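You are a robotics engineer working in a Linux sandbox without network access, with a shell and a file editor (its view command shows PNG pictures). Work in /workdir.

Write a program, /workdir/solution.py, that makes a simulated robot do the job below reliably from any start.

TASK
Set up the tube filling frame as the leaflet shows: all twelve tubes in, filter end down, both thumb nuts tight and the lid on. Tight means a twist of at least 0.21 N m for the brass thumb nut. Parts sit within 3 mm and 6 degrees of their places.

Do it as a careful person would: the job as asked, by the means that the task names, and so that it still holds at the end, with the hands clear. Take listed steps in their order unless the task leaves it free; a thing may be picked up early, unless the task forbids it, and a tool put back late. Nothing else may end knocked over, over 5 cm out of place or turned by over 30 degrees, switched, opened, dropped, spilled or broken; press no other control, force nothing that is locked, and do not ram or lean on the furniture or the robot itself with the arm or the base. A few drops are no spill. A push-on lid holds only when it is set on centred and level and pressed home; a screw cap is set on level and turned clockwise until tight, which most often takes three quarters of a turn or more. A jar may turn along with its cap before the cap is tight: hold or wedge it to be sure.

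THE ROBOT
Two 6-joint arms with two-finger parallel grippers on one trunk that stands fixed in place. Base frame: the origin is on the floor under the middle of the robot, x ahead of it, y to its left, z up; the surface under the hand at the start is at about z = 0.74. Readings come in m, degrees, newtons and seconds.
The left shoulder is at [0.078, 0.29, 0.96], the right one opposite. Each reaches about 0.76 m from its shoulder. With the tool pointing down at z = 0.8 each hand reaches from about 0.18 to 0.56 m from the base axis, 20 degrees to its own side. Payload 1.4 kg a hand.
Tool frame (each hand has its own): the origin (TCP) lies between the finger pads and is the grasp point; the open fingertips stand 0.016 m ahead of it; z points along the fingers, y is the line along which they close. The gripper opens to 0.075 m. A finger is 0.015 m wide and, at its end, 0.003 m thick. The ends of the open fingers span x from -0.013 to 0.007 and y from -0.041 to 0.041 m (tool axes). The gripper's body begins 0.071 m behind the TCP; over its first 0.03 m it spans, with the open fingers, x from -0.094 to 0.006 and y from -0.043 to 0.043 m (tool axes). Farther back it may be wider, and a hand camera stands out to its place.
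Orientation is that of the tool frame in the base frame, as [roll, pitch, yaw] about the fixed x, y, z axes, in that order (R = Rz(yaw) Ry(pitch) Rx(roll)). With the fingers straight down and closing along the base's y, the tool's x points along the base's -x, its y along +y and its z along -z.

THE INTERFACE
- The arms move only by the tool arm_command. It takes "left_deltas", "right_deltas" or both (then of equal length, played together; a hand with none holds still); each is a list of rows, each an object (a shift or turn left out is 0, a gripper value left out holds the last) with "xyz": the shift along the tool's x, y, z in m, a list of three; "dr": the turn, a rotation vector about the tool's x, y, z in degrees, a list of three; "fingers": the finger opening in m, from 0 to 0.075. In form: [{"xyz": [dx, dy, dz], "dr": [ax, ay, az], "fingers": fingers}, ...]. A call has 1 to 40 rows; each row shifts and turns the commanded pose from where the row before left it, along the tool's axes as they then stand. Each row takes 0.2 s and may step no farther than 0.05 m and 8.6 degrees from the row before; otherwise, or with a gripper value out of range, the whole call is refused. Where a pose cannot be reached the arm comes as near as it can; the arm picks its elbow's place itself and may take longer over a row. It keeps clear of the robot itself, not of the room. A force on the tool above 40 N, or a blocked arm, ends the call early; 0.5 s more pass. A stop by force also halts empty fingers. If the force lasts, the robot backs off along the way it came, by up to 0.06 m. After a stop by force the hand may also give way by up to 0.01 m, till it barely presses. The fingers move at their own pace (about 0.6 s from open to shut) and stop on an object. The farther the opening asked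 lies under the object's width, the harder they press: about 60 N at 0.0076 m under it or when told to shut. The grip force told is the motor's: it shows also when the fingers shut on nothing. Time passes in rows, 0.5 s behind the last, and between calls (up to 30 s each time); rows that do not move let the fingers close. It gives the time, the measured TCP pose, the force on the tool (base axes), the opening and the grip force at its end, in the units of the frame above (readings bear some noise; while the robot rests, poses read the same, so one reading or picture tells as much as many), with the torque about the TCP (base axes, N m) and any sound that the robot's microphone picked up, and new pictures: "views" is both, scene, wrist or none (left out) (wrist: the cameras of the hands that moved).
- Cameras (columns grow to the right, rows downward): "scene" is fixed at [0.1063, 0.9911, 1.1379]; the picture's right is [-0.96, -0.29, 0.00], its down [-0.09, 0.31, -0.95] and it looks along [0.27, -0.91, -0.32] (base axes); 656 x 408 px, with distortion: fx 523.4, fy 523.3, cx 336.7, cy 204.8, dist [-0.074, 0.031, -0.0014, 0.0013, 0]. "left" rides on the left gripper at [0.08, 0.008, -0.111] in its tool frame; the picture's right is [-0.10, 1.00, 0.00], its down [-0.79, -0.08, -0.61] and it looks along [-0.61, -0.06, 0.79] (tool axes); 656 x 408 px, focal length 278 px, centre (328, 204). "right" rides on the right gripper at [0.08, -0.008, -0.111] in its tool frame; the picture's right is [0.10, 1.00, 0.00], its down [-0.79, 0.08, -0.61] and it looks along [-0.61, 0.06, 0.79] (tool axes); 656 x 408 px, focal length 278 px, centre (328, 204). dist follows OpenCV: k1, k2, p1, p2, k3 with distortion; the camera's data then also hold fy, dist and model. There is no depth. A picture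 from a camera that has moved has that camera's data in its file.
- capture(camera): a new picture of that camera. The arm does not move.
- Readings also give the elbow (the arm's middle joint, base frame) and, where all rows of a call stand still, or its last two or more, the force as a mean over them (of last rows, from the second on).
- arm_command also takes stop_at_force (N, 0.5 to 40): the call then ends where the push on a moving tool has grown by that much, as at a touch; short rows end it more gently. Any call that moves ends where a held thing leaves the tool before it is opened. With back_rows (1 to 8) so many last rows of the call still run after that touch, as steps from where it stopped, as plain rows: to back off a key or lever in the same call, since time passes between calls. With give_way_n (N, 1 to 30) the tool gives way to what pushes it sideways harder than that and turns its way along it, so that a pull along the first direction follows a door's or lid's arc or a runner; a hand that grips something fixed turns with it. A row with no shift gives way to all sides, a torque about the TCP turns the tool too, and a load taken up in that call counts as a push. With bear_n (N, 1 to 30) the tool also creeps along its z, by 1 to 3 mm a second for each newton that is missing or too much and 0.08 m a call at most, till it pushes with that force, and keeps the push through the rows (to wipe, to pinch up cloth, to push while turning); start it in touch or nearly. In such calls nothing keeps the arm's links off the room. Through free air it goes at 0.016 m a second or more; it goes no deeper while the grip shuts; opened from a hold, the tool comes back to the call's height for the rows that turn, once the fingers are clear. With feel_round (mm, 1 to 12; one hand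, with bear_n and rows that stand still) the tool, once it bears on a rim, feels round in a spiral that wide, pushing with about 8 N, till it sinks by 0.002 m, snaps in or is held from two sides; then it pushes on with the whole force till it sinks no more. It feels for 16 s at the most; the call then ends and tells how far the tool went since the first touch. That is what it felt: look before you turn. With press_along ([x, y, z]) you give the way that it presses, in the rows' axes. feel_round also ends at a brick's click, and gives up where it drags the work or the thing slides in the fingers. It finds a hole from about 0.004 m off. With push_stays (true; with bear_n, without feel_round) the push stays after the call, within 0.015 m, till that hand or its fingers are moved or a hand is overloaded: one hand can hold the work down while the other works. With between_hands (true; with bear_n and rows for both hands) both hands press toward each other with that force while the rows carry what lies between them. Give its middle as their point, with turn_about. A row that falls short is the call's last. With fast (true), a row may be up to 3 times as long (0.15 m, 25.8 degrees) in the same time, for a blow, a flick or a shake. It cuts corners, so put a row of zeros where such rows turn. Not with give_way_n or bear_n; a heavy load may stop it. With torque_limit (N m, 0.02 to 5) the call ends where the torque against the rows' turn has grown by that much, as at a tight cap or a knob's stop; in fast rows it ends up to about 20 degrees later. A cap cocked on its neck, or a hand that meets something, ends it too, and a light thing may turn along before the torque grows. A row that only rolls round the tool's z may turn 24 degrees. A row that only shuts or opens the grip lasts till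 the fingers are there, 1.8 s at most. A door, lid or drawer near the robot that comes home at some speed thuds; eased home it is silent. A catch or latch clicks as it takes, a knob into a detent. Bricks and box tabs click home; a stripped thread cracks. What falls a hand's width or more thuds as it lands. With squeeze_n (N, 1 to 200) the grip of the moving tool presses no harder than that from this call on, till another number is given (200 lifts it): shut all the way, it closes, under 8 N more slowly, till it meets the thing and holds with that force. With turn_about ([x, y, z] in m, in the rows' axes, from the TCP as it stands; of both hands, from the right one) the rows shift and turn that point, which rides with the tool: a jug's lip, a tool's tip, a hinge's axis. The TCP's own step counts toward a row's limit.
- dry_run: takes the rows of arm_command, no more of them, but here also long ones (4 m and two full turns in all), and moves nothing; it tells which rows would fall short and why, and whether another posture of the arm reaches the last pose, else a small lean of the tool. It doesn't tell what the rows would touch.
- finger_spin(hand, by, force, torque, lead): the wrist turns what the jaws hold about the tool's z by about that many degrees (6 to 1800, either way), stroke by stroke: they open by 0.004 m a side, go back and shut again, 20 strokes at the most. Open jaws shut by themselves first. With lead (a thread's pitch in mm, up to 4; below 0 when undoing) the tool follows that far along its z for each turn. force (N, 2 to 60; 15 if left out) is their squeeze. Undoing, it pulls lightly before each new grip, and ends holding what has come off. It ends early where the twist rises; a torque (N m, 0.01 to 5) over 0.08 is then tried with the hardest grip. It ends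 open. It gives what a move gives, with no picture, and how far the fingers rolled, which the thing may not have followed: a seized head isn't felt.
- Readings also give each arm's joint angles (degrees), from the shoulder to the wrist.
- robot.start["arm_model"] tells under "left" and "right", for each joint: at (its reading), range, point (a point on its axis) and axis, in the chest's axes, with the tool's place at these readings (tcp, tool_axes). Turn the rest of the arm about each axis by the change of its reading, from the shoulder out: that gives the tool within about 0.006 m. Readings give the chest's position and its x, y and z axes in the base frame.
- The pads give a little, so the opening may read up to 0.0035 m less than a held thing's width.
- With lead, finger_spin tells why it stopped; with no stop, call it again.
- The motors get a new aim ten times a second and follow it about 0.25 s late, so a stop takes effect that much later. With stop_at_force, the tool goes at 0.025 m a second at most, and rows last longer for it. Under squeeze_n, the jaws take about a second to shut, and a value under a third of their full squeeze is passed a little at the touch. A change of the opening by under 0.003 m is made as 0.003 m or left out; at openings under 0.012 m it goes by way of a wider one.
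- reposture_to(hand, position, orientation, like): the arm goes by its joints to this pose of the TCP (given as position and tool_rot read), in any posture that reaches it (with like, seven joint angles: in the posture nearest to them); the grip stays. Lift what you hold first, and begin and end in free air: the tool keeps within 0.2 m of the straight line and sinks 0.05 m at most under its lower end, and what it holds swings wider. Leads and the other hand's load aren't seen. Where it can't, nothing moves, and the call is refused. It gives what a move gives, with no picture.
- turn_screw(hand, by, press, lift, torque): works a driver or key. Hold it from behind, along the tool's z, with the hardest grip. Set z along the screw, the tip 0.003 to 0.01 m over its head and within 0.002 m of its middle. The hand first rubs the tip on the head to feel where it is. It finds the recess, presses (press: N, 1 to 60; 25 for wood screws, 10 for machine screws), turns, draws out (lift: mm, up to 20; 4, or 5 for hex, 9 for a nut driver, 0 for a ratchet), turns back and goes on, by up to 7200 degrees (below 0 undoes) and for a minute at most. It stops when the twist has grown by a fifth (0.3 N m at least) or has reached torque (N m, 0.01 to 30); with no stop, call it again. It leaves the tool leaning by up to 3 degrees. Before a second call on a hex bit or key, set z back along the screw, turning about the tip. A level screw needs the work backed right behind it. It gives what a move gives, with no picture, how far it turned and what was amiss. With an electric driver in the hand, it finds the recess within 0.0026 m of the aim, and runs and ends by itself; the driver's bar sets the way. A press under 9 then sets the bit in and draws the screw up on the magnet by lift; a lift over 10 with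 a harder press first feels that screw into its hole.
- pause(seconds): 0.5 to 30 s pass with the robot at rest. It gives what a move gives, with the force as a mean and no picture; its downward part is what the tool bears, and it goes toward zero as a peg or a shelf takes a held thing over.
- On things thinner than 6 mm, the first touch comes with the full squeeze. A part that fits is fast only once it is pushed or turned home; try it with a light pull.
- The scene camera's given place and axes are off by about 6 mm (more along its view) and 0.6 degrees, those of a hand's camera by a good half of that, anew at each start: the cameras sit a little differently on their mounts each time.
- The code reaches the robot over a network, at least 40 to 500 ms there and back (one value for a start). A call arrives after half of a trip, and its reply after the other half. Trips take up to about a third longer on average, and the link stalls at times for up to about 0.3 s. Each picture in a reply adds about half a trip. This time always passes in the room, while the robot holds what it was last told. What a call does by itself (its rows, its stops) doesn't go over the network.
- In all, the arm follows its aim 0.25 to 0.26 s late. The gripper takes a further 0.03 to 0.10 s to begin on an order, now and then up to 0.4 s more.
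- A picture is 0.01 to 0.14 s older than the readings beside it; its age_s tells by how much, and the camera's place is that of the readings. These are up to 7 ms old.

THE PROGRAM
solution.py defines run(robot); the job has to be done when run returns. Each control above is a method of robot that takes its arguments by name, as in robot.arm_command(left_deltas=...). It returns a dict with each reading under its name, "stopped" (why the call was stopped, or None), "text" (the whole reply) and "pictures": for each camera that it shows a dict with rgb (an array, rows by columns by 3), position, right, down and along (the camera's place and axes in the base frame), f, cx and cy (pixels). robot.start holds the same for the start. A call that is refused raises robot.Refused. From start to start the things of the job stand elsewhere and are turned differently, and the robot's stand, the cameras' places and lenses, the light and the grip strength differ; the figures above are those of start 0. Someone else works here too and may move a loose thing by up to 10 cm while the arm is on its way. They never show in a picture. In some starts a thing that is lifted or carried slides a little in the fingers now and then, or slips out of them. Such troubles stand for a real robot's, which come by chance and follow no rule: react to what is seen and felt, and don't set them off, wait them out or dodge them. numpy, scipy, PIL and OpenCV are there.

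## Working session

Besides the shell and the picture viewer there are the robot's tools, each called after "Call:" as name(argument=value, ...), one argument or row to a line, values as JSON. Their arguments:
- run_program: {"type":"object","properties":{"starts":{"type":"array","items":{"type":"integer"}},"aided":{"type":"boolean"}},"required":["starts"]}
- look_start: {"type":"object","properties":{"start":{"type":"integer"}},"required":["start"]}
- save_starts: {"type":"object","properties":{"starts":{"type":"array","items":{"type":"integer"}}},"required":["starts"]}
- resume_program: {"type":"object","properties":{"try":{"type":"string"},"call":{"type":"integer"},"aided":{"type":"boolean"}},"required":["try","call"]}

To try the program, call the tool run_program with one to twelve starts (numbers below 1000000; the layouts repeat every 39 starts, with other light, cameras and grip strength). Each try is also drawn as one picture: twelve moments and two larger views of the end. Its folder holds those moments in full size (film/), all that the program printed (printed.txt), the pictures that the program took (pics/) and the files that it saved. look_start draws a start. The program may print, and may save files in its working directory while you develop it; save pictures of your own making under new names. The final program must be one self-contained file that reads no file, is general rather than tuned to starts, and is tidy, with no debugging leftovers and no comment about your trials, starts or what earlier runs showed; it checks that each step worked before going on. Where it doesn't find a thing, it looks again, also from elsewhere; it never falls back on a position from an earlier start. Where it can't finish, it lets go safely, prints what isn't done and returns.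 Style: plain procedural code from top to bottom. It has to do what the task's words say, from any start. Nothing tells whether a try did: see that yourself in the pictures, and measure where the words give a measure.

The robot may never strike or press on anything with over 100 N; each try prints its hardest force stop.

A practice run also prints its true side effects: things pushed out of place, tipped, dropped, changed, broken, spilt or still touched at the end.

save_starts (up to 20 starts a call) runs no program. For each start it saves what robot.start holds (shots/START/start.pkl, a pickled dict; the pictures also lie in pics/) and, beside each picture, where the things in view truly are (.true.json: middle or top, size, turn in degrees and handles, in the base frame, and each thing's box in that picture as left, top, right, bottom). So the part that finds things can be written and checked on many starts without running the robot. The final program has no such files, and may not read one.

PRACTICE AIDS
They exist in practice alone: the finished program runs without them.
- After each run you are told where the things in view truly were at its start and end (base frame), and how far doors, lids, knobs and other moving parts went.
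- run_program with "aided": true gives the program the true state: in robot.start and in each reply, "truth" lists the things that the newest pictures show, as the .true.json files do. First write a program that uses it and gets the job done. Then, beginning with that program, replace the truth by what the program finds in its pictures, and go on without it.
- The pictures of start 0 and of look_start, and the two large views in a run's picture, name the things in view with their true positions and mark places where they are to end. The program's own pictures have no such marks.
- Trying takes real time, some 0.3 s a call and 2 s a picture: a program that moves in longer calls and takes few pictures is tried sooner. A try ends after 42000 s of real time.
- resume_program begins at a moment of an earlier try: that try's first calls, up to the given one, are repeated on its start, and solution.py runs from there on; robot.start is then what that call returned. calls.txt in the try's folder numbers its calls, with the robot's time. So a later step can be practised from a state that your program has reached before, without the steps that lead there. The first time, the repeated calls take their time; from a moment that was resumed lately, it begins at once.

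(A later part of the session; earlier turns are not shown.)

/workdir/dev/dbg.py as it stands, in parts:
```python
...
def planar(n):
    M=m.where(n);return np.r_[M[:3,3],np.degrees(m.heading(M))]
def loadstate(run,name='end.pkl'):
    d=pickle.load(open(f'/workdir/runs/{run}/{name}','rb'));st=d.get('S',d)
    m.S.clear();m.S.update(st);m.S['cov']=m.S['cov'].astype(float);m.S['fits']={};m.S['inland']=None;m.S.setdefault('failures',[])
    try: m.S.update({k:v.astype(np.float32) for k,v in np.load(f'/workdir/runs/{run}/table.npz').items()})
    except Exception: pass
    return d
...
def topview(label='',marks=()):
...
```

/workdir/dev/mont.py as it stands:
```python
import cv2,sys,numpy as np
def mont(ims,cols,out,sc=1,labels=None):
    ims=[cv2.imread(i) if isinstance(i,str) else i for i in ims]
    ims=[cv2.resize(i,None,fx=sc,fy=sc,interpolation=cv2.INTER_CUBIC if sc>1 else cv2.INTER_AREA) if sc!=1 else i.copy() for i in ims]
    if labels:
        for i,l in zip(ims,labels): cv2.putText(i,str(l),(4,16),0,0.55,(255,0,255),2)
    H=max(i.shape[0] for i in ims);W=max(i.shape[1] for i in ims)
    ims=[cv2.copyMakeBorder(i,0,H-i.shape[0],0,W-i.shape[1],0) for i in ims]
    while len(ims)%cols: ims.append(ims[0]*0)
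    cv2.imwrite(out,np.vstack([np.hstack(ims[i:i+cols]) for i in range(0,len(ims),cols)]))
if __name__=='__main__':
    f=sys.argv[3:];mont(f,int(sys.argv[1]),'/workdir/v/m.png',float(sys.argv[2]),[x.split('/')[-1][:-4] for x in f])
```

View /workdir/runs/055_start1073/film/11_2098s.png

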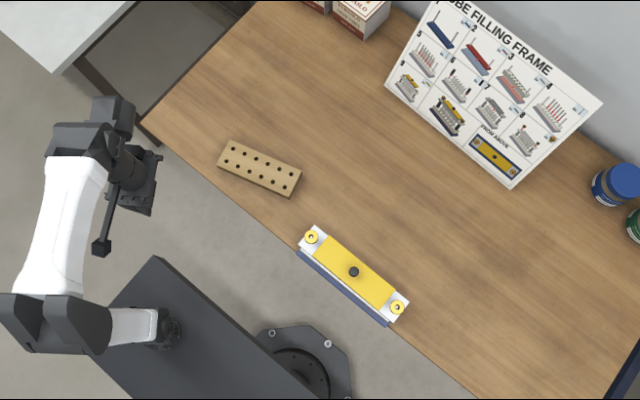

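```bash
cd /workdir/dev; export PYTHONPATH=.:$PYTHONPATH; cat dbg.py | head -70; cat t103.py; ls ../runs/055_start1091/ck | sort -n | head; ls ../runs/055_start1091/snap | sort -n | head -30 | tr '\n' ' '
```

```text
import cv2,numpy as np,pickle,time
import main as m
from mont import mont
np.set_printoptions(precision=2,suppress=True,linewidth=170)
def overlay(view,sc=1,names=None,label=''):
    im=view['rgb'].astype(np.uint8)[...,::-1].copy()
    e=cv2.Canny(view['mask'].astype(np.uint8)*255,1,2)>0;im[e]=(255,255,0)
    if sc!=1: im=cv2.resize(im,None,fx=sc,fy=sc,interpolation=cv2.INTER_CUBIC)
    C=m.true_camera(view)[0];B=m.occluders(C)
    for n in names or m.S['pose']:
        L=m.outline(view,n,m.inverse(C)@m.where(n),B)
        if not len(L['pixels']): continue
        o,f=m.find_edges(view,L,2)
        for u,g in zip(L['pixels'],f&(abs(o)<1)): cv2.circle(im,tuple(np.int32(((u+.5)*sc-.5)*8)),6,(0,255,0) if g else (255,0,255),-1,cv2.LINE_AA,3)
    if label: cv2.putText(im,label,(4,im.shape[0]-8),0,.5,(0,255,255),1)
    return im
def planar(n):
    M=m.where(n);return np.r_[M[:3,3],np.degrees(m.heading(M))]
def loadstate(run,name='end.pkl'):
    d=pickle.load(open(f'/workdir/runs/{run}/{name}','rb'));st=d.get('S',d)
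    m.S.clear();m.S.update(st);m.S['cov']=m.S['cov'].astype(float);m.S['fits']={};m.S['inland']=None;m.S.setdefault('failures',[])
    try: m.S.update({k:v.astype(np.float32) for k,v in np.load(f'/workdir/runs/{run}/table.npz').items()})
    except Exception: pass
    return d
def snap(run,n):
    d=loadstate(run,f'snap/{n:03d}.pkl');return m.make_view(d['hand'],dict(d['pic'],rgb=cv2.imread(f'/workdir/runs/{run}/snap/{n:03d}.png')[...,::-1]))
COL=dict(base=(200,90,40),pad=(40,40,220),block=(255,255,255),rack=(90,160,210),tube=(0,0,0),sleeve=(20,20,20),tray=(170,170,170),nut=(0,150,200),lid=(0,230,255))
def topview(label='',marks=()):
    g=m.S['ground'];im=np.dstack([np.clip(150-g*.4,0,255)]*3).astype(np.uint8);im[m.S['inland']>0]=(120,170,140)
    P=lambda p:((np.array(p)[...,:2]-m.GRID_CORNER)[...,::-1]/m.CELL).round().astype(np.int32)
    for n in sorted(m.S['pose'],key=lambda n:m.where(n)[2,3]):
        for pts in m.PART_POINTS[m.kind(n)]:
            h=cv2.convexHull(P(m.apply(m.where(n),pts)));cv2.fillConvexPoly(im,h,COL[m.kind(n)]);cv2.polylines(im,[h],True,(60,60,60),1)
    for h in m.SIDE:
        for r in (490,534,690): cv2.circle(im,P(m.SHOULDER[h][:3,3]),int(r/2),(255,255,0) if r<600 else (255,0,255),1)
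    for n,pose,c in marks:
        cv2.polylines(im,[cv2.convexHull(P(m.apply(pose,m.PART_POINTS[m.kind(n)][0])))],True,c,1)
    im=np.ascontiguousarray(im[::-1,::-1][20:420,50:750]);cv2.putText(im,str(label),(4,16),0,.55,(0,255,255),1);return im
from dbg import *
import glob,re,os
R=[]
def st(run,n):
    return pickle.load(open(f'../runs/{run}/snap/{n:03d}.pkl','rb'))['S']
for f in sorted(glob.glob('../runs/04[05-9]_*/trace.txt')+glob.glob('../runs/05[05-9]_*/trace.txt')+glob.glob('../runs/06*/trace.txt')):
    run=f.split('/')[2];L=open(f).read().split('\n');name=None
    for i,l in enumerate(L):
        k=re.match(r'c\d+ p(\d+) t\d+ +tow (\w+) (-?\d+)',l)
        if k: name,post=k[2],int(k[3])
        k=re.match(r'c\d+ p(\d+) t\d+ +haul (\w+)',l)
        if k and name and '= None' in L[i+1]:
            n=int(k[1])
            try: a,b,c=[st(run,x)['pose'][name] for x in (n,n+1,n+2)]
            except Exception as e: continue
            w=lambda x:(np.degrees(x)+180)%360-180
            d=(m.apply(c,(post,0,0))-m.apply(a,(post,0,0)))[:2];ax=a[:2,0]*np.sign(post)
            R.append((name,run,n,k[2],np.hypot(*d),w(np.arctan2(*d[::-1])-np.arctan2(*ax[::-1])),w(m.heading(b)-m.heading(a)),w(m.heading(c)-m.heading(a))))
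pickle.dump(R,open('/tmp/tows.pkl','wb'))
B=[r for r in R if r[0]=='base'];print(len(B),len(R))
for r in sorted(B,key=lambda r:-abs(r[6]-r[7]))[:45]: print(r[1],r[2],r[3][0],'len %.0f off %.0f pred %.0f got %.0f'%r[4:])
17.pkl
106.pkl
146.pkl
168.pkl
190.pkl
214.pkl
237.pkl
257.pkl
288.pkl
320.pkl
001.pkl 001.png 002.pkl 002.png 003.pkl 003.png 004.pkl 004.png 005.pkl 005.png 006.pkl 006.png 007.pkl 007.png 008.pkl 008.png 009.pkl 009.png 010.pkl 010.png 011.pkl 011.png 012.pkl 012.png 013.pkl 013.png 014.pkl 014.png 015.pkl 015.png 
```

```bash
cd /workdir/dev; export PYTHONPATH=.:$PYTHONPATH; cat > t106.py <<'E'
from dbg import *
import sys
run=sys.argv[1];ims=[]
for n in map(int,sys.argv[2:]):
    loadstate(run,f'snap/{n:03d}.pkl');print(n,planar('base'),planar('rack'))
    ims.append(topview(n))
mont(ims,2,'/workdir/v/m.png')
E
python3 t106.py 055_start1091 25 27 28 29 30 31
```

```text
25 [ 571.05  -80.28    0.57 -107.32] [415.07 120.93  -0.12 -84.72]
27 [526.41  51.56   0.11 -88.91] [415.08 120.94  -0.14 -84.72]
28 [523.3  258.36   0.   -88.91] [415.11 120.92  -0.14 -84.72]
29 [503.67 250.28   0.04 -99.57] [415.15 120.95  -0.14 -84.72]
30 [392.52 419.5    0.   -70.65] [404.96 124.09  -0.19 -85.6 ]
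31 [393.56 412.41   0.07 -73.98] [404.87 123.55  -0.26 -85.63]
```

View /workdir/v/m.png

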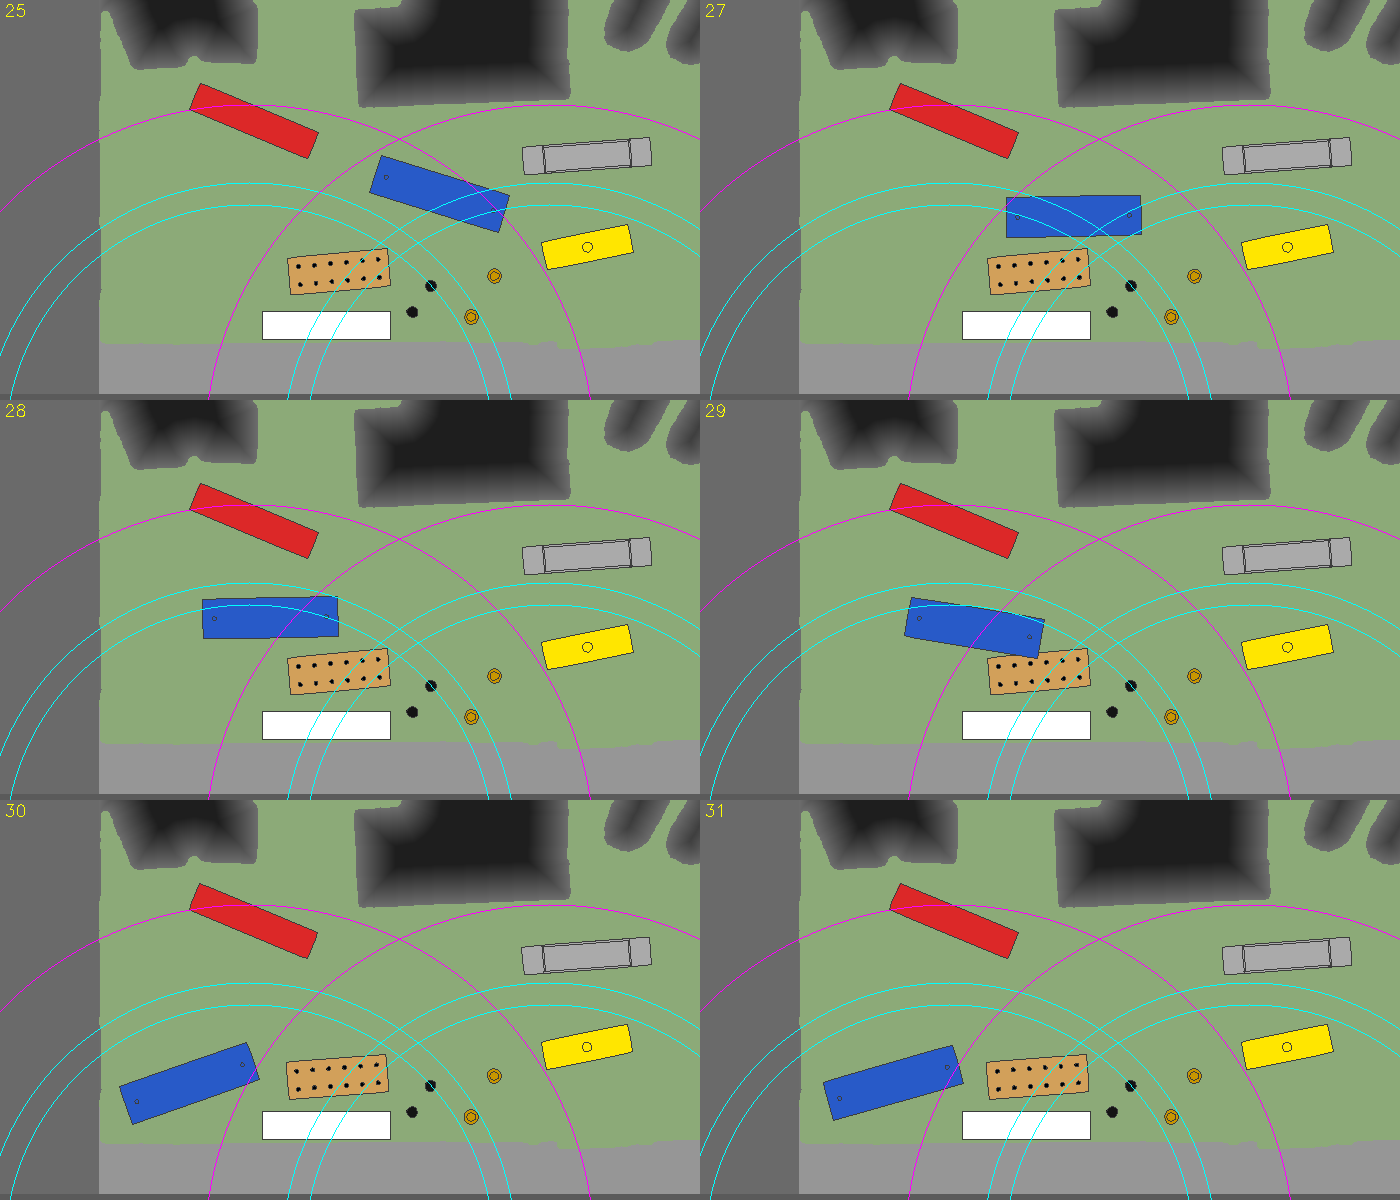

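```bash
cd /workdir; sed -n 1,190p src/g_job.py; sed -n 316,400p src/g_job.py; sed -n 366,402p src/e_plan.py
```

```text
# ---------------------------------------------------------------- handling

MISHAPS = (RuntimeError, LookupError, ValueError)
SQUEEZE = {"base": 200, "pad": 200, "block": 200, "tray": 200, "tube": 22, "sleeve": 20, "nut": 20, "lid": 20}


def make_room(hand, poses):
    """Note where a hand is going to work, and park the other one if it is near."""
    angles = true_joints(hand, np.vstack([shift(0, 0, 60) @ np.array(poses), poses]))
    S["posture"] = hand, angles[len(poses)]
    if arm_gap(hand, np.vstack([line(angles_now(hand), angles[0]), angles])).min() < 50:
        park(OTHER[hand])


def approach(hand, name, offset, opening):
    """Go over a pose given on a part, and look. Gives whether the part is still as it was thought to be."""
    expected, root = where(name), S["parent"][name] or name
    make_room(hand, [expected @ offset])
    view = observe(travel(hand, above(hand, expected @ offset, opening), opening, look=True))
    if not view["shown"] & {name, root}:
        locate(root)
        make_room(hand, [expected @ offset])
        travel(hand, above(hand, expected @ offset, opening), opening)
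    points = part_points(name)
    return length(apply(where(name), points) - apply(expected, points)).max() < 8


def come_down(hand, goal, within=1.2, heights=(12,)):
    """Go down to a pose by stages. A touch within the last few mm counts as being there."""
    travel(hand, shift(0, 0, heights[0]) @ goal)
    for height, lower in zip(heights, heights[1:] + (0,)):
        settle(hand, shift(0, 0, height) @ goal, within=within)
        slide(hand, shift(0, 0, lower) @ goal, 6, rest=2)
    for _ in range(2):
        miss = (goal - tool(hand))[:3, 3]
        if (miss[2] < -1.2 or length(miss[:2]) > 2 * within) and not (touches(hand) and length(miss) < 4.5):
            creep(hand, (0, 0, 0), miss * (0.6, 0.6, 1 if miss[2] < 0 else 0.5))


def grip(hand, name, firmly=False):
    """Shut the fingers, and check by their opening that the part is between them."""
    set_fingers(hand, 0, 6, squeeze_n=200 if firmly else SQUEEZE[kind(name)])
    if not -4.5 < S["opening"][hand] - WIDTH[kind(name)] < 3 + 12 * abs(tool(hand)[2, 1]):
        gap = S["opening"][hand]
        S["doubted"].add(name)
        set_fingers(hand, OPENING[kind(name)], 4)
        raise RuntimeError(f"the fingers met {gap:.0f} mm instead of the {kind(name)}")


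def pick(hand, name, grasp):
    """Take a part and lift it clear. Gives whether it was still there to be taken.

    For one that lies on its side, the fingertips go right down to the table.
    """
    taking, holding = grasp
    if not approach(hand, name, taking, OPENING[kind(name)]):
        return False
    goal = shift(0, 0, -4 * (where(name)[2, 2] < 0.9)) @ where(name) @ taking
    come_down(hand, goal, heights=(30, 8) if kind(name) in ("tube", "sleeve") else (14,))
    grip(hand, name)
    held = inverse(holding) @ taking @ inverse(tool(hand)) @ where(name)
    held[1, 3] -= (held @ holding)[1, 3]
    lean = abs(np.arcsin(taking[2, 1])) / DEG
    set_pose(name, hand, tool(hand) @ held, spread((1 + lean / 4, 1, 1 + lean / 4), (1, 0.7, 1 + lean / 4)), tool(hand))
    S["hold"][name] = holding
    slide(hand, shift(0, 0, 30 if kind(name) == "tube" else 15) @ tool(hand), 8, afresh=MASS[kind(name)] > 0.1)
    check_hold(hand, name, rise(hand, look=True))
    return True


def check_hold(hand, name, view):
    """Check by the opening and by a picture that a part is in the hand; in doubt, the other hand has a look."""
    if S["opening"][hand] < WIDTH[kind(name)] - 5:
        raise RuntimeError(f"the {kind(name)} has slipped out")
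    if name not in observe(view)["shown"] | view["hidden"] and name not in look_at_part(name)["shown"]:
        S["doubted"].add(name)
        raise RuntimeError(f"the {kind(name)} doesn't sit in the hand as it should")
    return view


def let_go(hand, name, parent, pose, deviations):
    """Open the fingers, draw back and look. Till the part shows at this pose, it is in doubt."""
    set_pose(name, parent, pose, deviations)
    S["doubted"].add(name)
    set_fingers(hand, OPENING[kind(name)] - 3 * (name in TUBES), 4)
    observe(rise(hand, look=True))


def put_on_table(hand, name, onward, keep_clear=None):
    """Set a held part down. One that hangs askew is set down as it was taken, which brings it level."""
    holds, as_meant = holds_on(name)
    costs = np.array([IMPOSSIBLE * (name in S["doubted"]), 1 if as_meant else 6])
    _, _, hold, spot = stage_plan(name, {hand: (holds, costs)}, onward, keep_clear)
    if spot is None:
        raise RuntimeError(f"no room to set the {kind(name)} down")
    make_room(hand, [spot @ holds[hold]])
    view = travel(hand, above(hand, spot @ holds[hold], S["opening"][hand]), look=True)
    if hold and not as_meant:
        set_pose(name, hand, tool(hand) @ inverse(holds[hold]), spread(3, 3))
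    else:
        observe(view)
    come_down(hand, shift(0, 0, -1) @ spot @ inverse(S["pose"][name]), 1.5)
    pose = where(name)
    let_go(hand, name, None, flat(pose[0, 3], pose[1, 3], heading(pose)), on_table(2, 2))


def hole_points(name):
    """The points of a part that have to meet a post or a hole."""
    return np.array([(x, 0.0, 0.0) for x in (POSTS if name in LONG_PARTS + ("lid",) else (0,))])


def seat_errors(name, seat):
    """How far a held part's hole points are from its seat: sideways and upward."""
    misses = apply(where(name), hole_points(name)) - apply(where(SEATS[kind(name)][0]) @ seat, hole_points(name))
    return length(misses[:, :2]).max(), misses[:, 2].max()


def line_up(hand, name, seat, height, nudge):
    """Bring a held part over its seat, by pictures of both hands."""
    for attempt in range(5):
        goal = shift(*nudge, height) @ where(SEATS[kind(name)][0]) @ seat @ inverse(S["pose"][name])
        if settle(hand, goal, S["pose"][name][:3, 3], 0.7, 0.5 if len(hole_points(name)) > 1 else 1.2) and attempt > 0:
            return
        if attempt < 4:
            check_hold(hand, name, picture(hand))
        if attempt == 0:
            watch_over(hand, name, seat)


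def watch_over(hand, name, seat):
    """Look at a held part and its seat with the other hand, across the line of sight of the hand that holds it."""
    support, _, _, depth = SEATS[kind(name)]
    heights = (-75, -35, 0, 20) if name in LONG_PARTS else (-5, 5, 15, 25, 35)
    round_about = [(x, y, depth + z) for z in heights for x, y in ((-7, 0), (7, 0), (0, -7), (0, 7))]
    points = apply(where(support) @ seat, (hole_points(name)[:, None] + round_about).reshape(-1, 3))
    across = points.mean(0) - (tool(hand) @ S["mount"][hand])[:3, 3]
    view = look_at(points, ("base", support, name), [OTHER[hand]], across)
    if not view["shown"] & {"base", support}:
        locate("base")
    return view


def thread(hand, name, seat):
    """Start a held part onto its posts or into its hole; where it stands on the edge, lift it and try beside."""
    depth = SEATS[kind(name)][3]
    push = min(depth + 1, 12 if name in LONG_PARTS else 9)
    lead = S["lead"].setdefault((hand, kind(name)), 0.4 * unit((where(name) - SHOULDER[hand])[:2, 3]))
    for attempt in range(12):
        nudge = 0.4 * np.sqrt(max(attempt - 2, 0)) * np.array([np.cos(2.4 * attempt), np.sin(2.4 * attempt)])
        line_up(hand, name, seat, depth + 3.5, nudge + lead)
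        sink = seat_errors(name, seat)[1] - depth + push
        view = slide(hand, shift(0, 0, -sink) @ tool(hand), 2.5, rest=2, look=True)
        loosen(name, spread((1, 1.5, 1), (1.5, 0.4, 1.5)), tool(hand))
        check_hold(hand, name, view)
        watch_over(hand, name, seat)
        sideways, height = seat_errors(name, seat)
        if sideways < 3.5 and height < depth - 0.55 * push:
            lead *= 0.9
            return
        lead[:] = np.clip(lead - 0.3 * (where(name) - where(SEATS[kind(name)][0]) @ seat)[:2, 3].clip(-2, 2), -1.5, 1.5)
        slide(hand, shift(0, 0, depth + 6 - height) @ tool(hand), 4, afresh=True)
        loosen(name, spread(1, (1, 0.4, 1)), tool(hand))
    S["doubted"].add(name)
    raise RuntimeError(f"the {kind(name)} doesn't go onto its place")


def put_in_frame(hand, name):
    """Seat a held part. Gives False if this hold doesn't allow it."""
    support, _, _, depth = SEATS[kind(name)]
    holds, as_meant = holds_on(name)
    costs, drops = seat_costs(hand, name, seat_poses(name), holds[:1 + as_meant], obstacles())
    costs[:, 1:] += 1
    if (costs.min() >= IMPOSSIBLE or name in S["doubted"]) and name not in TUBES:
        return False
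    place, _, spin = best(costs)
    seat, drop = free_seats(name)[place] @ symmetries(name)[spin], drops[best(costs)]

    def goal(height):
        return shift(0, 0, height) @ where(support) @ seat @ inverse(S["pose"][name])

    make_room(hand, [goal(0), goal(depth)])
    view = check_hold(hand, name, travel(hand, above(hand, goal(depth + 8), S["opening"][hand]), look=True))
    if not view["shown"] & {"base", support}:
        watch_over(hand, name, seat)
    travel(hand, goal(depth + 8))
    thread(hand, name, seat)
    press = 6 if name == "lid" else 1
    slide(hand, shift(0, 0, drop - press - seat_errors(name, seat)[1]) @ tool(hand), 5, stop_at_force=28)
    let_go(hand, name, support, where(support) @ seat, spread(0.8 if kind(name) == "tube" else 0.3, (0.4, 0.4, 1.5)))
    return True
def advance(name):
    """One step toward having a part in the frame. Gives whether it is there."""
    if seated(name):
        return True
    hand = carrier(name)
    if hand:
        if not put_in_frame(hand, name):
            put_on_table(hand, name, onward_costs(name))
        return False
    cost, hand, grasp = direct_plan(name)
    if cost >= IMPOSSIBLE:
        _, hand, grasp = relay_plan(name, onward_costs(name))
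    if hand:
        pick(hand, name, grasp)
    else:
        bring_in(name)
    return False


def free_hand(hand):
    """After a mishap: give up what has left the fingers, and bring the hand into free air."""
    for name in children(hand):
        if S["opening"][hand] < WIDTH[kind(name)] - 5 or "left the tool" in (S["reply"]["stopped"] or ""):
            forget(name)
    if not children(hand) and 3 < S["opening"][hand] < 60 and S["reply"][hand + "_finger_force"] > 3:
        set_fingers(hand, S["opening"][hand] + 12, 4)
    rise(hand)


def recover():
    for hand in sorted(SIDE, key=children, reverse=True):
        free_hand(hand)


def set_down_strays(wanted=()):
    """Set down what the hands hold, other than these parts. Gives whether there was anything."""
    strays = [name for hand in SIDE for name in children(hand) if name not in wanted]
    for name in strays:
        put_on_table(carrier(name), name, grasp_costs(name))
    return bool(strays)


def persist(step, *arguments):
    """Repeat a step till it tells that it is done, recovering from mishaps and making sure of parts in doubt."""
    S["failures"], shaken = [], False
    for _ in range(40):
        try:
            if shaken:
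                recover()
            shaken = False
            clear_doubts()
            if not set_down_strays(arguments) and step(*arguments):
                return
        except MISHAPS as mishap:
            print("Trying again:", mishap)
            shaken = True
            S["failures"].append(S["posture"])
            if len(S["failures"]) > 7:
                raise
    raise RuntimeError("the work doesn't come to an end")


def next_tube():
    shoulder = SHOULDER[nearer_hand("rack")][:3, 3]
    return min((name for name in TUBES if not seated(name)), key=lambda name: length(where(name)[:3, 3] - shoulder))
def first_sound_plan(name, plans, loose, proven):
    """Of plans in the order of their cost, the best whose tows a hand can make."""
    spaces, holds, found = {}, {}, (np.inf, [], [])
    for cost, hit, moves in plans[:400]:
        if cost + 1 > found[0]:
            break
        blockers = [other for i, other in enumerate(loose) if hit >> i & 1]
        if hit not in spaces:
            spaces[hit] = obstacles(family(name) + blockers)
        for post, _, path in moves:
            key = (hit, post, path.tobytes())
            if cost < found[0]:
                holds[key] = holds.get(key) or tow_cost(name, post, path, spaces[hit])[0]
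                cost += holds[key]
        if cost < found[0]:
            cost += proven(flat(*moves[-1][2][-1]) if moves else where(name), spaces[hit])
        if cost < found[0]:
            found = (cost, moves, blockers)
    return found[1:]


def fetch_plan(name):
    """Tows that bring a flat part to where a hand can take it."""
    (taking, _, own), onward = GRASPS[kind(name)], onward_costs(name)
    later = {hand: np.minimum(costs, own + 3 + min(each.min() for each in onward.values()))
             for hand, costs in onward.items()}

    def costs(poses, maps=None):
        return np.min([(table_costs(hand, name, poses, taking, maps).min(-1) + later[hand]).min(-1)
                       for hand in SIDE], 0)

    def proven(pose, maps):
        cost = costs(pose, maps)
        return cost - costs(pose) if cost < IMPOSSIBLE else np.inf

    return tow_plan(name, costs, proven)
```

```bash
cd /workdir; cat src/d_move.py; sed -n 96,150p src/h_end.py
```

```text
# ---------------------------------------------------------------- moving

FRICTION = np.array([0.03, 0.22, 0.1, 0.4, 0.36, 0.45]) * DEG
STIFFNESS = np.array([80, 80, 80, 10, 10, 10])
ELBOW_SCATTER = 0.22 * DEG


def pointing(x, y, z, yaw, tilt=0, lean=0):
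    """A tool pose with the fingers down, tilted away from the camera and leaning toward one finger (degrees)."""
    return shift(x, y, z) @ turn(2, yaw * DEG) @ turn(1, (180 - tilt) * DEG) @ turn(0, lean * DEG)


def control(name, **arguments):
    try:
        note_readings(getattr(S["robot"], name)(**arguments))
    except S["robot"].Refused as refusal:
        raise RuntimeError(f"the robot refuses: {refusal}") from refusal
    return S["reply"]


def command(hand, aims, fingers=None, look=False, **options):
    """Send rows that lead the commanded pose through these joint readings."""
    for start in range(0, len(aims), 40):
        poses = link_frames(hand, np.vstack([S["aim"][hand], aims[start:start + 40]]))[6]
        steps = [to_step(step) for step in inverse(poses[:-1]) @ poses[1:]]
        rows = [dict(xyz=(step[3:] / 1000).round(7).tolist(), dr=(step[:3] / DEG).round(5).tolist()) for step in steps]
        if fingers is not None and start == 0:
            rows[0]["fingers"] = fingers / 1000
        views = "wrist" if look and start + 40 >= len(aims) else "none"
        reply = control("arm_command", **{hand + "_deltas": rows}, views=views, **options)
        S["aim"][hand] = aims[start:start + 40][-1]
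        if reply["stopped"] or "out of reach" in reply["text"]:
            S["aim"][hand], S["slack"][hand], S["bias"][hand] = S["joints"][hand], np.zeros(6), np.zeros(6)
            if not reply["stopped"]:
                # as after a stop, make the commanded pose the measured one
                control("reposture_to", hand=hand, position=reply[hand + "_position"],
                        orientation=reply[hand + "_tool_rot"], like=reply[hand + "_joint angles"])
            if reply["stopped"] or np.any(np.round(steps, 6)):
                raise RuntimeError(reply["stopped"] or "out of reach")
    return picture(hand, reply["pictures"]) if look else None


def picture(hand, pictures=()):
    if hand not in pictures:
        pictures = S["robot"].capture(camera=hand)["pictures"]
    return make_view(hand, pictures[hand])


def set_fingers(hand, opening, rows=2, look=False, **options):
    return command(hand, np.tile(S["aim"][hand], (rows, 1)), opening, look, **options)


def timed(hand, leg, speed):
    """One posture for each row of a leg, easing in and out."""
    poses = link_frames(hand, leg)[6]
    turns = np.arccos((((poses[1:, :3, :3] * poses[:-1, :3, :3]).sum((1, 2)) - 1) / 2).clip(-1, 1))
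    gaps = np.maximum(length(np.diff(poses[:, :3, 3], axis=0)) / speed, turns / (min(7.5, 0.4 * speed) * DEG))
    gaps = np.maximum(gaps, abs(np.diff(leg, axis=0)).max(1) / (8 * DEG))
    progress = np.r_[0, np.cumsum(gaps + 1e-9)]
    for count in itertools.count(1):
        paces = np.minimum(1, np.minimum(np.arange(count) + 1, count - np.arange(count)) / 3)
        if paces.sum() >= progress[-1]:
            marks = np.cumsum(paces) / paces.sum() * progress[-1]
            return np.array([np.interp(marks, progress, column) for column in leg.T]).T


def drive(hand, readings, bias=None, rest=1, **options):
    """Move through joint readings, the first being the present ones, aiming ahead of the joints' friction.

    The aim keeps its present offset from the readings, unless another is given for the end.
    """
    offset, slack, aims = S["aim"][hand] - S["slack"][hand] - readings[0], S["slack"][hand], []
    offsets = np.linspace(offset, offset if bias is None else bias, len(readings))
    for before, after, offset in zip(readings, readings[1:], offsets[1:]):
        slack = np.where(abs(after - before) > 0.01 * DEG, FRICTION * np.sign(after - before), slack)
        aims.append(after + offset + slack)
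    S["slack"][hand] = slack
    return command(hand, np.array(aims + aims[-1:] * rest), **options)


def droop(hand, joints):
    """How far the aim has to lie beyond these readings to bear the hand's load."""
    return -gravity_torques(hand, joints, loads(hand)) / STIFFNESS


def learn_bias(hand):
    """At rest in free air, note how far the readings stay behind the aim."""
    lag = S["aim"][hand] - S["slack"][hand] - S["joints"][hand] - droop(hand, S["joints"][hand])
    S["bias"][hand] = (S["bias"][hand] + lag.clip(-3 * DEG, 3 * DEG)) / 2


def follow(hand, legs, speeds=40, afresh=False, **options):
    """Move along legs of true joint angles at so many mm a row. Afresh, the aim sheds what a touch has added."""
    angles = np.vstack([legs[0][:1]] + [timed(hand, *each) for each in zip(legs, np.broadcast_to(speeds, len(legs)))])
    if joint_room(hand, angles).min() < min(-4 * DEG, joint_room(hand, angles[0]) - 3 * DEG):
        raise RuntimeError(f"the {hand} arm can't reach there")
    readings = np.array([readings_at(hand, each) for each in angles])
    return drive(hand, readings, S["bias"][hand] + droop(hand, readings[-1]) if afresh else None, **options)


def slide(hand, goal, speed=12, **options):
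    """Move the tool straight to a pose."""
    return follow(hand, [straight(hand, tool(hand), goal)], speed, **options)


def travel(hand, goal, opening=None, look=False):
    """Move the tool to a pose by a free way, slowly near things. The fingers change their opening only in free air."""
    legs = route(hand, goal, S["opening"][hand] if opening is None else max(opening, S["opening"][hand]))
    legs = [(leg, speed) for leg, speed in zip(legs, [24] + [30 if children(hand) else 42] * (len(legs) - 2) + [16])
            if abs(leg[-1] - leg[0]).max() > 0.02 * DEG]
    if opening is not None and abs(opening - S["opening"][hand]) > 2 and len(legs) > 1:
        follow(hand, *zip(legs.pop(0)), rest=0)
    if not legs:
        return set_fingers(hand, opening, look=look)
    view = follow(hand, *zip(*legs), True, rest=2, fingers=opening, look=look)
    learn_bias(hand)
    return view


def rise(hand, look=False):
    """Take the hand and its load up into free air."""
    if not any(ways(hand, [tool(hand)], S["opening"][hand])):
        follow(hand, [escape(hand)], 8, afresh=True)
    return travel(hand, above(hand, tool(hand), S["opening"][hand]), look=look)


def levers(hand, point):
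    """How a point of the tool moves with each joint."""
    pose, jacobian = true_tool(hand, S["joints"][hand])
    twists = jacobian[:, ARM_SLOT[hand]][:, OFFSET]
    return np.cross(twists[:3].T, apply(pose, point)).T + twists[3:]


def bear(hand, force, point=(0, 0, 0)):
    """Stay in place and push with a force in N, by aiming as far beyond as the soft joints give."""
    joints = S["joints"][hand]
    bias = S["bias"][hand] + droop(hand, joints) + force @ levers(hand, point) / 1000 / STIFFNESS
    drive(hand, np.tile(joints, (6, 1)), bias)


def touches(hand):
    return S["reply"][hand + "_contact_force"][2] > 10


def creep(hand, point, miss):
    """Shift a point of the tool a little in free air, sparing the sticky wrist joints."""
    if touches(hand):
        raise RuntimeError(f"the {hand} hand has met something")
    arm = levers(hand, point)[:, :3]
    change = np.pad(np.linalg.solve(arm.T @ arm + 25 ** 2 * np.eye(3), arm.T @ miss), (0, 3))
    if abs(change).max() > 15 * DEG:
        raise RuntimeError(f"the {hand} hand is far from its aim")
    drive(hand, S["joints"][hand] + np.linspace(0, change, 2 + int(length(miss) / 4)), rest=0)


def settle(hand, goal, point=(0, 0, 0), within=1.0, turned=1.5):
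    """Correct the tool till a point of it is where the goal has it. Gives whether it was there already.

    The elbow comes to rest somewhere else after every move, so its share of the miss is only partly made up for.
    """
    for attempt in range(5):
        miss, scatter = apply(goal, point) - apply(tool(hand), point), ELBOW_SCATTER * levers(hand, point)[:, 2]
        weighted = np.linalg.solve(within ** 2 * np.diag([1, 1, 4]) + np.outer(scatter, scatter), miss)
        if length(to_step(inverse(tool(hand)) @ goal)[:3]) > turned * DEG and attempt < 3:
            slide(hand, goal, 4, rest=2)
        elif miss @ weighted > 1:
            creep(hand, point, 0.9 * miss - 0.35 * scatter * (scatter @ weighted))
        else:
            return attempt == 0
    return False


def park(hand):
    goal = pointing(230, 440 * SIDE[hand], 270, 35 * SIDE[hand])
    if length(tool(hand)[:3, 3] - goal[:3, 3]) > 40:
        travel(hand, goal)


# ---------------------------------------------------------------- looking

# x, y, z, yaw, tilt and lean of the left hand; the right one mirrors them
SURVEY = ((290, 130, 245, -5, 0, 0), (440, 110, 215, -20, 18, 0), (480, 330, 215, -70, 15, -12),
          (520, 380, 215, 15, 22, 0), (340, 230, 215, 60, 0, 10), (280, 440, 235, -10, -6, 0))


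def fit_all(view, names):
    view["shares"].update({name: fit(view, name) for name in list(names)})


def missing():
    return [name for name in PARTS[:10] if name not in S["pose"]]


def pin_room(name):
    """Pictures tell only how things lie to each other. Take one part's pose as given, lest all drift off the map."""
    jacobian = where_with_jacobian(name)[1]
    cross = S["cov"] @ jacobian.T
    shrink(cross, jacobian @ cross, np.diag(spread((90, 90, 0.1), (0.7, 0.7, 100)) ** -2))


def survey():
    """Look over the table with both hands, find all parts and learn the errors of the arms."""
    S["ground"] = with_robot(160)
    for hand in SIDE:
        fit(make_view(hand, S["robot"].start["pictures"][hand]), hand)
    for hand in SIDE:
        fit(set_fingers(hand, 0, 5, look=True, squeeze_n=10), hand)
    prior, views = remember(), []
    park("right")
    for hand, side in SIDE.items():
        for x, y, z, yaw, tilt, lean in SURVEY[::side]:
            views.append(travel(hand, pointing(x, side * y, z, side * yaw, tilt, side * lean), look=True))
        park(hand)
    for number, play in enumerate((8, 4, 1, 1)):
        S["fits"].clear()
        for view in views:
            age_filter(view["hand"], np.inf, play)
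            fit_all(view, S["pose"])
            for name in missing():
                if name in ("block", "pad", "lid", "base") and number < 3:
                    note_camera(view)
                    detect([view], name)
            note_camera(view)
        if number == 2:
            map_table(views)
            for name, _ in itertools.product(missing(), range(3)):
                if name not in S["pose"]:
                    detect(views, name)
        else:
            solve_afresh(views, prior, max(1, play / 2))
    map_table(views)
    for name in children(None)[:1]:
        pin_room(name)


    rise(hand)
    if twists[-2] < friction + LEAST_TWIST or nut_gap(name) > 2:
        raise RuntimeError("the nut doesn't come tight")
    return True


def assemble(done):
    """Do the leaflet's steps, and note each one that is done."""
    if "survey" not in done:
        survey()
        done.append("survey")
    for step in STEPS[len(done):]:
        if step == "base":
            persist(station_base)
        elif step.startswith("tight"):
            persist(tighten, step[6:])
        else:
            persist(advance, next_tube() if kind(step) == "tube" else step)
        done.append(step)


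def withdraw(hand):
    """Set down what a hand still holds, and take it away from the work."""
    free_hand(hand)
    set_down_strays(children(OTHER[hand]))
    park(hand)


STEPS = ["survey", "base", "pad", "block"] + TUBES + SLEEVES + ["tray"] + NUTS + ["tight " + n for n in NUTS] + ["lid"]


def run(robot):
    begin(robot)
    done = []
    try:
        assemble(done)
    except MISHAPS as mishap:
        print("Giving up:", mishap, "- not done:", ", ".join(STEPS[len(done):]))
    for hand in sorted(SIDE, key=children, reverse=True):
        try:
            withdraw(hand)
        except MISHAPS as mishap:
            print(f"The {hand} hand isn't clear:", mishap)
```

```bash
cd /workdir; sed -n 88,200p src/a_core.py; sed -n 57,112p src/e_plan.py; sed -n 118,262p src/c_space.py
```

```text
# ---------------------------------------------------------------- arms

SHOULDER = {hand: shift(60, 300 * side, 220) for hand, side in SIDE.items()}
LINKS = (shift(), shift(20), shift(0, 0, 264), shift(-60, 0, 245), shift(0, 0, 74), shift())
AXES = (2, 1, 1, 1, 0, 2)
WRIST_TO_TCP = shift(44, 0, 166.3)
JOINT_LOW = np.array([-125, -80, -90, -84, -84, -113]) * DEG
JOINT_HIGH = np.array([125, 112, 165, 84, 84, 113]) * DEG
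# near the straight arm a degree of the elbow gives little reach, so there it counts for less room
ELBOW_ROOM = np.array([(-60, 14, 22, 31.5, 52, 165), (-120, -5.5, -4, 0, 16, 129)]) * DEG
LINK_MASSES = [(1, (0, 0, 130), 1.4), (2, (-50, 0, 120), 1.0), (3, (20, 0, 50), 0.45), (4, (0, 0, 30), 0.4),
               (5, (5, 0, 80), 0.65)]
OFFSET, SAG, STAND, MOUNT, PLAY = (slice(i, i + 6) for i in range(0, 30, 6))
ARM_SLOT = {"left": slice(0, 30), "right": slice(30, 60)}
PLAY_SPREAD = np.array([0.08, 0.07, 0.07, 0.14, 0.14, 0.22]) * DEG
ARM_MEAN = np.r_[np.array([0, 0.3, 0, 0, 0, 0, 0, 0.04, 0.04, 0.65, 0.9, 0.3, 0, -0.85, 0]) * DEG, np.zeros(15)]
ARM_SPREAD = np.r_[np.array([1, 0.6, 0.8, 3, 2, 3, 0.01, 0.04, 0.04, 0.3, 0.4, 0.3]) * DEG,
                   spread(0.3, (8, 5, 3)), spread(0.35, 4), PLAY_SPREAD]


def azimuth(hand, pose):
    return np.arctan2(*(pose - SHOULDER[hand])[1::-1, 3])


def link_frames(hand, joints):
    frames, pose = [], SHOULDER[hand]
    for i in range(6):
        pose = pose @ LINKS[i] @ turn(AXES[i], joints[..., i])
        frames.append(pose)
    return frames + [pose @ WRIST_TO_TCP]


def ideal_joints(hand, pose):
    """Joint angles of a faultless arm for tool poses. Out of reach, the elbow's angle falls on below its range."""
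    wrist = inverse(SHOULDER[hand]) @ pose @ inverse(WRIST_TO_TCP)
    pan = np.arctan2(wrist[..., 1, 3], wrist[..., 0, 3])
    local = turn(2, -pan) @ wrist
    pitch = np.arctan2(local[..., 0, 2], local[..., 2, 2]) % (2 * np.pi)
    out, up = local[..., 0, 3] - 20 - 74 * np.sin(pitch), local[..., 2, 3] - 74 * np.cos(pitch)
    upper, fore = 264, np.hypot(60, 245)
    cosine = (out ** 2 + up ** 2 - upper ** 2 - fore ** 2) / (2 * upper * fore)
    bend = np.arccos(cosine.clip(-1, 1))
    shoulder = np.arctan2(out, up) - np.arctan2(fore * np.sin(bend), upper + fore * np.cos(bend))
    elbow = bend + np.arctan2(60, 245) - np.maximum(cosine - 1, 0)
    return np.stack([pan, shoulder, elbow, pitch - shoulder - elbow, -np.arcsin(local[..., 1, 2].clip(-1, 1)),
                     np.arctan2(local[..., 1, 0], local[..., 1, 1])], -1)


def gravity_torques(hand, joints, masses):
    frames, torques = link_frames(hand, joints), np.zeros(6)
    origins, axes = np.array(frames)[:6, :3, 3], np.array(frames)[range(6), :3, AXES]
    for link, point, mass in masses:
        levers = apply(frames[link], point) - origins
        torques[:link + 1] += 0.00981 * mass * (levers[:, 0] * axes[:, 1] - levers[:, 1] * axes[:, 0])[:link + 1]
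    return torques


def loads(hand):
    return [(6, S["pose"][name][:3, 3], MASS[kind(name)]) for name in children(hand)]


def weight_torques(hand, joints):
    return gravity_torques(hand, joints, LINK_MASSES + loads(hand))


def stand_error(hand):
    return SHOULDER[hand] @ to_pose(S["arms"][ARM_SLOT[hand]][STAND]) @ inverse(SHOULDER[hand])


def true_tool(hand, joints):
    """The tool's true pose at these joint readings, and how it depends on the filter's state."""
    errors, torques, stand = S["arms"][ARM_SLOT[hand]], weight_torques(hand, joints), stand_error(hand)
    frames = [stand @ f for f in link_frames(hand, joints + errors[OFFSET] + errors[SAG] * torques + errors[PLAY])]
    axes = np.array([frames[i][:3, AXES[i]] for i in range(6)])
    twists = np.c_[axes, np.cross([f[:3, 3] for f in frames[:6]], axes)].T
    jacobian = np.zeros((6, len(S["cov"])))
    jacobian[:, ARM_SLOT[hand]] = np.c_[twists, twists * torques, adjoint(SHOULDER[hand]), np.zeros((6, 6)), twists]
    return frames[6], jacobian


def true_camera(view):
    hand = view["hand"]
    pose, jacobian = true_tool(hand, view["joints"])
    pose = pose @ S["mount"][hand] @ to_pose(S["arms"][ARM_SLOT[hand]][MOUNT])
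    jacobian[:, ARM_SLOT[hand]][:, MOUNT] = adjoint(pose)
    return pose, jacobian


def tool(hand):
    return true_tool(hand, S["joints"][hand])[0]


def true_joints(hand, poses):
    return ideal_joints(hand, inverse(stand_error(hand)) @ poses)


def joint_room(hand, angles):
    """How far true joint angles lie inside their limits."""
    readings = angles - S["arms"][ARM_SLOT[hand]][OFFSET]
    room = np.minimum(readings - JOINT_LOW, JOINT_HIGH - readings).min(-1)
    return np.minimum(room, np.interp(angles[..., 2], *ELBOW_ROOM))


def readings_at(hand, angles):
    errors = S["arms"][ARM_SLOT[hand]]
    joints = angles - errors[OFFSET] - errors[PLAY]
    return joints - errors[SAG] * weight_torques(hand, joints)


# ---------------------------------------------------------------- parts

WOOD, BLUE, RED, BRASS, YELLOW, CORK, PALE, PAPER, BLACK, LIGHT, ANY = range(11)
POSTS = (-112, 112)


def pose_costs(hand, poses, opening=0, maps=None):
    """What tool poses cost for being near the joints' limits, postures that have failed, and things in the maps."""
    angles = true_joints(hand, poses)
    room = joint_room(hand, angles) / DEG
    costs = np.where(room > 0, 1.5 * ramp(room, 16, 0) ** 2, IMPOSSIBLE - room / 4)
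    costs += 0.15 * abs(angles[..., 4:]).sum(-1) + 1.5 * (room > 0) * ramp(angles[..., 2], 48 * DEG, 32 * DEG) ** 2
    for failed_hand, posture in S["failures"][1:]:
        costs += 2 * (failed_hand == hand) * ramp(length(angles - posture), 25 * DEG, 10 * DEG)
    if maps is not None and (room > 0).any():
        points = hand_points(hand, opening)
        touching, near = (crowding(hand, angles[room > 0], points, maps, level) for level in (0, 1))
        costs[room > 0] += IMPOSSIBLE * (touching > 0) + np.minimum(near / 60, 2)
    return costs


def table_costs(hand, name, poses, grasps, maps=None):
    """The cost of taking a part from, or setting it on, these poses; by pose, grasp and turn."""
    tools = spun(name, poses, grasps)
    lifted = shift(0, 0, 30 if kind(name) == "tube" else 15) @ tools
    return np.maximum(pose_costs(hand, tools, OPENING[kind(name)], maps), pose_costs(hand, lifted))


def seat_costs(hand, name, seats, grasps, maps):
    """The cost of seating a part, by seat, grasp and turn, and how far above its seat it has to be let go."""
    tools, depth = spun(name, seats, grasps), SEATS[kind(name)][3]
    sliding = kind(name) in ("pad", "block", "sleeve")
    drops = np.arange(0, 61, 6) if sliding else np.array([8 * (name in TUBES)])
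    costs = np.array([pose_costs(hand, shift(0, 0, drop) @ tools, OPENING[kind(name)], maps) + drop / 25
                      for drop in drops])
    return costs.min(0) + pose_costs(hand, shift(0, 0, depth + 10) @ tools), drops[costs.argmin(0)]


def free_seats(name):
    """The places in the frame that are still open to a part. For a tube, those farthest from the hand come first."""
    support, places, height, _ = SEATS[kind(name)]
    taken = [S["pose"][other][:2, 3] for other in children(support) if kind(other) == kind(name) and other != name]
    seats = np.array([shift(x, y, height) for x, y in places if all(length(spot - (x, y)) > 10 for spot in taken)])
    if kind(name) == "tube":
        distances = length((where(support) @ seats)[:, :3, 3] - SHOULDER[nearer_hand("rack")][:3, 3])
        return seats[[distances.argmax()]]
    return seats


def seat_poses(name):
    """The free seats in the room, also where the part below isn't in the frame yet."""
    support = SEATS[kind(name)][0]
    if support == "base" or seated(support):
        return where(support) @ free_seats(name)
    return where("base") @ shift(0, 0, SEATS[support][2]) @ free_seats(name)


def seated(name):
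    return S["parent"].get(name) == SEATS[kind(name)][0]

def angles_now(hand):
    return true_joints(hand, tool(hand))


def crowding(hand, angles, points, maps, level):
    """For rows of joint angles, how many of these tool points and of the arm's balls come too near to things.

    The wrist also has to stay ahead of the shoulder's axis, where the arm would change its posture.
    """
    places = apply(tool_poses(hand, angles).astype(np.float32), points)
    centres = balls(hand, angles)[:, :len(ARM_BALLS)]
    lower, wide = np.where((points[:, 2] < -10) & (level == 0), 4, 0), 12 * (level == 2)
    at_shoulder = (length(places[..., :2] - SHOULDER[hand][:2, 3]) < 95 + wide) & (places[..., 2] < 290 + wide)
    wrists = (link_frames(hand, angles)[4] - SHOULDER[hand])[:, :2, 3]
    folded = wrists[:, 0] * np.cos(angles[:, 0]) + wrists[:, 1] * np.sin(angles[:, 0]) < 70 + wide
    return ((at_shoulder | (places[..., 2] - lower < maps[level][cells(places)])).sum(1)
            + (centres[..., 2] < maps[3][cells(centres)]).sum(1) + folded)


def arm_gap(hand, angles):
    """For rows of joint angles, the gap to the other arm and to what that carries."""
    other = OTHER[hand]
    held = [apply(where(name), part_points(name)[::9]) for name in children(other)]
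    centres = np.vstack([balls(other, angles_now(other))] + held)
    radii = np.r_[BALL_RADII, np.zeros(len(centres) - len(BALL_RADII))]
    return (length(balls(hand, angles)[:, :, None] - centres) - BALL_RADII[:, None] - radii).min((1, 2))


def line(start, end, step=3 * DEG):
    return np.linspace(start, end, 2 + int(abs(end - start).max() / step))


def straight(hand, start, end):
    """Joint angles along a straight way of the tool."""
    step = to_step(inverse(start) @ end)
    count = 2 + int(length(step[3:]) / 8 + length(step[:3]) / (3 * DEG))
    return true_joints(hand, np.array([start @ to_pose(share * step) for share in np.linspace(0, 1, count)]))


def way_out(hand, pose, points, maps, level):
    """The way from a pose up into free air, as joint angles.

    Where it has to, it bends toward the shoulder or back along the fingers; a narrow way may also bend aside.
    """
    rises, room = np.arange(0, 240, 8), min(0, joint_room(hand, true_joints(hand, pose)))
    rooms = (room - 0.2 * DEG, max(room - 2.5 * DEG, -3.5 * DEG))
    inward, slants = (SHOULDER[hand] - pose)[:3, 3], np.array((45, -45, 90, -90) if level == 1 else ())
    backs = unit(np.vstack([inward, -pose[:3, 2], apply(turn(2, slants * DEG), inward)])[:, :2])
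    bends = ((0, 0), (0.25, 40), (0.25, 16), (0.7, 40), (0.7, 16), (1.5, 40), (0.7, 0), (0.7, 72))
    for least_room, back, (slope, knee) in itertools.product(rooms, backs, bends):
        angles = true_joints(hand, shift(*np.outer(back, slope * np.maximum(rises - knee, 0)), rises) @ pose)
        angles = angles[np.cumprod(joint_room(hand, angles) > least_room) > 0]
        free = np.flatnonzero(crowding(hand, angles, points, maps, level) == 0)
        if len(free) and not (slope and crowding(hand, angles[1 + knee // 8:free[0] + 1], points, maps, 0).any()):
            return angles[:free[0] + 1]
    return None


def connect(hand, start, end, points, maps, level):
    """Legs in joint space from one free posture to another, found by growing a random tree from each."""
    least_gap = min(60, *arm_gap(hand, np.array([start, end])) - 1)

    def free(first, second):
        angles = line(first, second, 2 * DEG)
        return all((crowding(hand, some, points, maps, level) == 0).all() and (arm_gap(hand, some) > least_gap).all()
                   for some in (angles[::-5], angles))

    def nearest(tree, angles):
        return tree[length((np.array([way[-1] for way in tree]) - angles) * (1, 1, 1, 0.6, 0.5, 0.3)).argmin()]

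    trees, random = ([[start]], [[end]]), np.random.default_rng(0)
    way = [start, end] if free(start, end) else None
    for attempt in range(0 if way else 900):
        target = start + random.uniform(-0.2, 1.2) * (end - start) + random.normal((0, -0.4, 0, 0, 0, 0), 0.3)
        target[3] = np.pi - random.uniform(-10, 55) * DEG - target[1] - target[2]
        branch = nearest(trees[attempt % 2], target)
        target = branch[-1] + (target - branch[-1]) * min(1, random.uniform(0.1, 0.9) / length(target - branch[-1]))
        if joint_room(hand, target) > 5 * DEG and free(branch[-1], target):
            trees[attempt % 2].append(branch + [target])
            other = nearest(trees[1 - attempt % 2], target)
            if free(target, other[-1]):
                way = (branch + [target] + other[::-1])[::-1 if attempt % 2 else 1]
                break
    legs = []
    while way and len(way) > 1:
        last = next((i for i in range(len(way) - 1, 1, -1) if free(way[0], way[i])), 1)
        legs, way = legs + [line(way[0], way[last])], way[last:]
    return legs


def load_points(hand, opening):
    """Points of a hand and of what it holds, in the tool's frame."""
    held = [apply(S["pose"][name], part_points(name)) for name in children(hand)]
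    return np.vstack([hand_points(hand, opening)] + held)


def escape(hand):
    """For a hand with no plain way up: the steepest of many short joint moves that end in free air."""
    maps, points, start = obstacles(), load_points(hand, S["opening"][hand]), angles_now(hand)
    legs = np.linspace(start, start + S["random"].normal(0, (3, 8, 12, 8, 3, 3), (3000, 6)) * DEG, 10, axis=1)
    rooms = joint_room(hand, legs)
    legs = legs[(rooms.min(1) > min(rooms[0, 0], 0) - 0.2 * DEG) & (rooms[:, -1] > 2 * DEG)]
    steps = apply(tool_poses(hand, legs[:, 1]), points[::20]) - apply(tool(hand), points[::20])
    for leg in legs[np.argsort(-unit(steps)[..., 2].min(1))]:
        if crowding(hand, leg[-1:], points, maps, 1)[0] == 0:
            touching, gaps = crowding(hand, leg, points, maps, 0), arm_gap(hand, leg)
            if touching.max() == touching[0] and gaps.min() > min(60, gaps[0] - 1):
                return leg
    raise RuntimeError(f"no free air over the {hand} hand")


def ways(hand, poses, opening):
    """For wide margins and then for narrow ones: the ways out of these poses, with what is needed to join them."""
    maps, points = obstacles(), load_points(hand, opening)
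    for level in (2, 1):
        legs = [way_out(hand, pose, points, maps, level) for pose in poses]
        if all(leg is not None for leg in legs):
            yield legs, (points, maps, level)


def above(hand, pose, opening):
    """The nearest pose in free air over this one."""
    for (leg,), _ in ways(hand, [pose], opening):
        return tool_poses(hand, leg[-1])
    raise RuntimeError(f"no free air over the {hand} hand's goal")


def route(hand, goal, opening):
    """Legs in joint space that take the hand and its load out, across and down to a pose."""
    for (out, back), space in ways(hand, (tool(hand), goal), opening):
        across = connect(hand, out[-1], back[-1], *space)
        if across:
            return [out] + across + [back[::-1]]
    raise RuntimeError(f"no free way for the {hand} hand")
```

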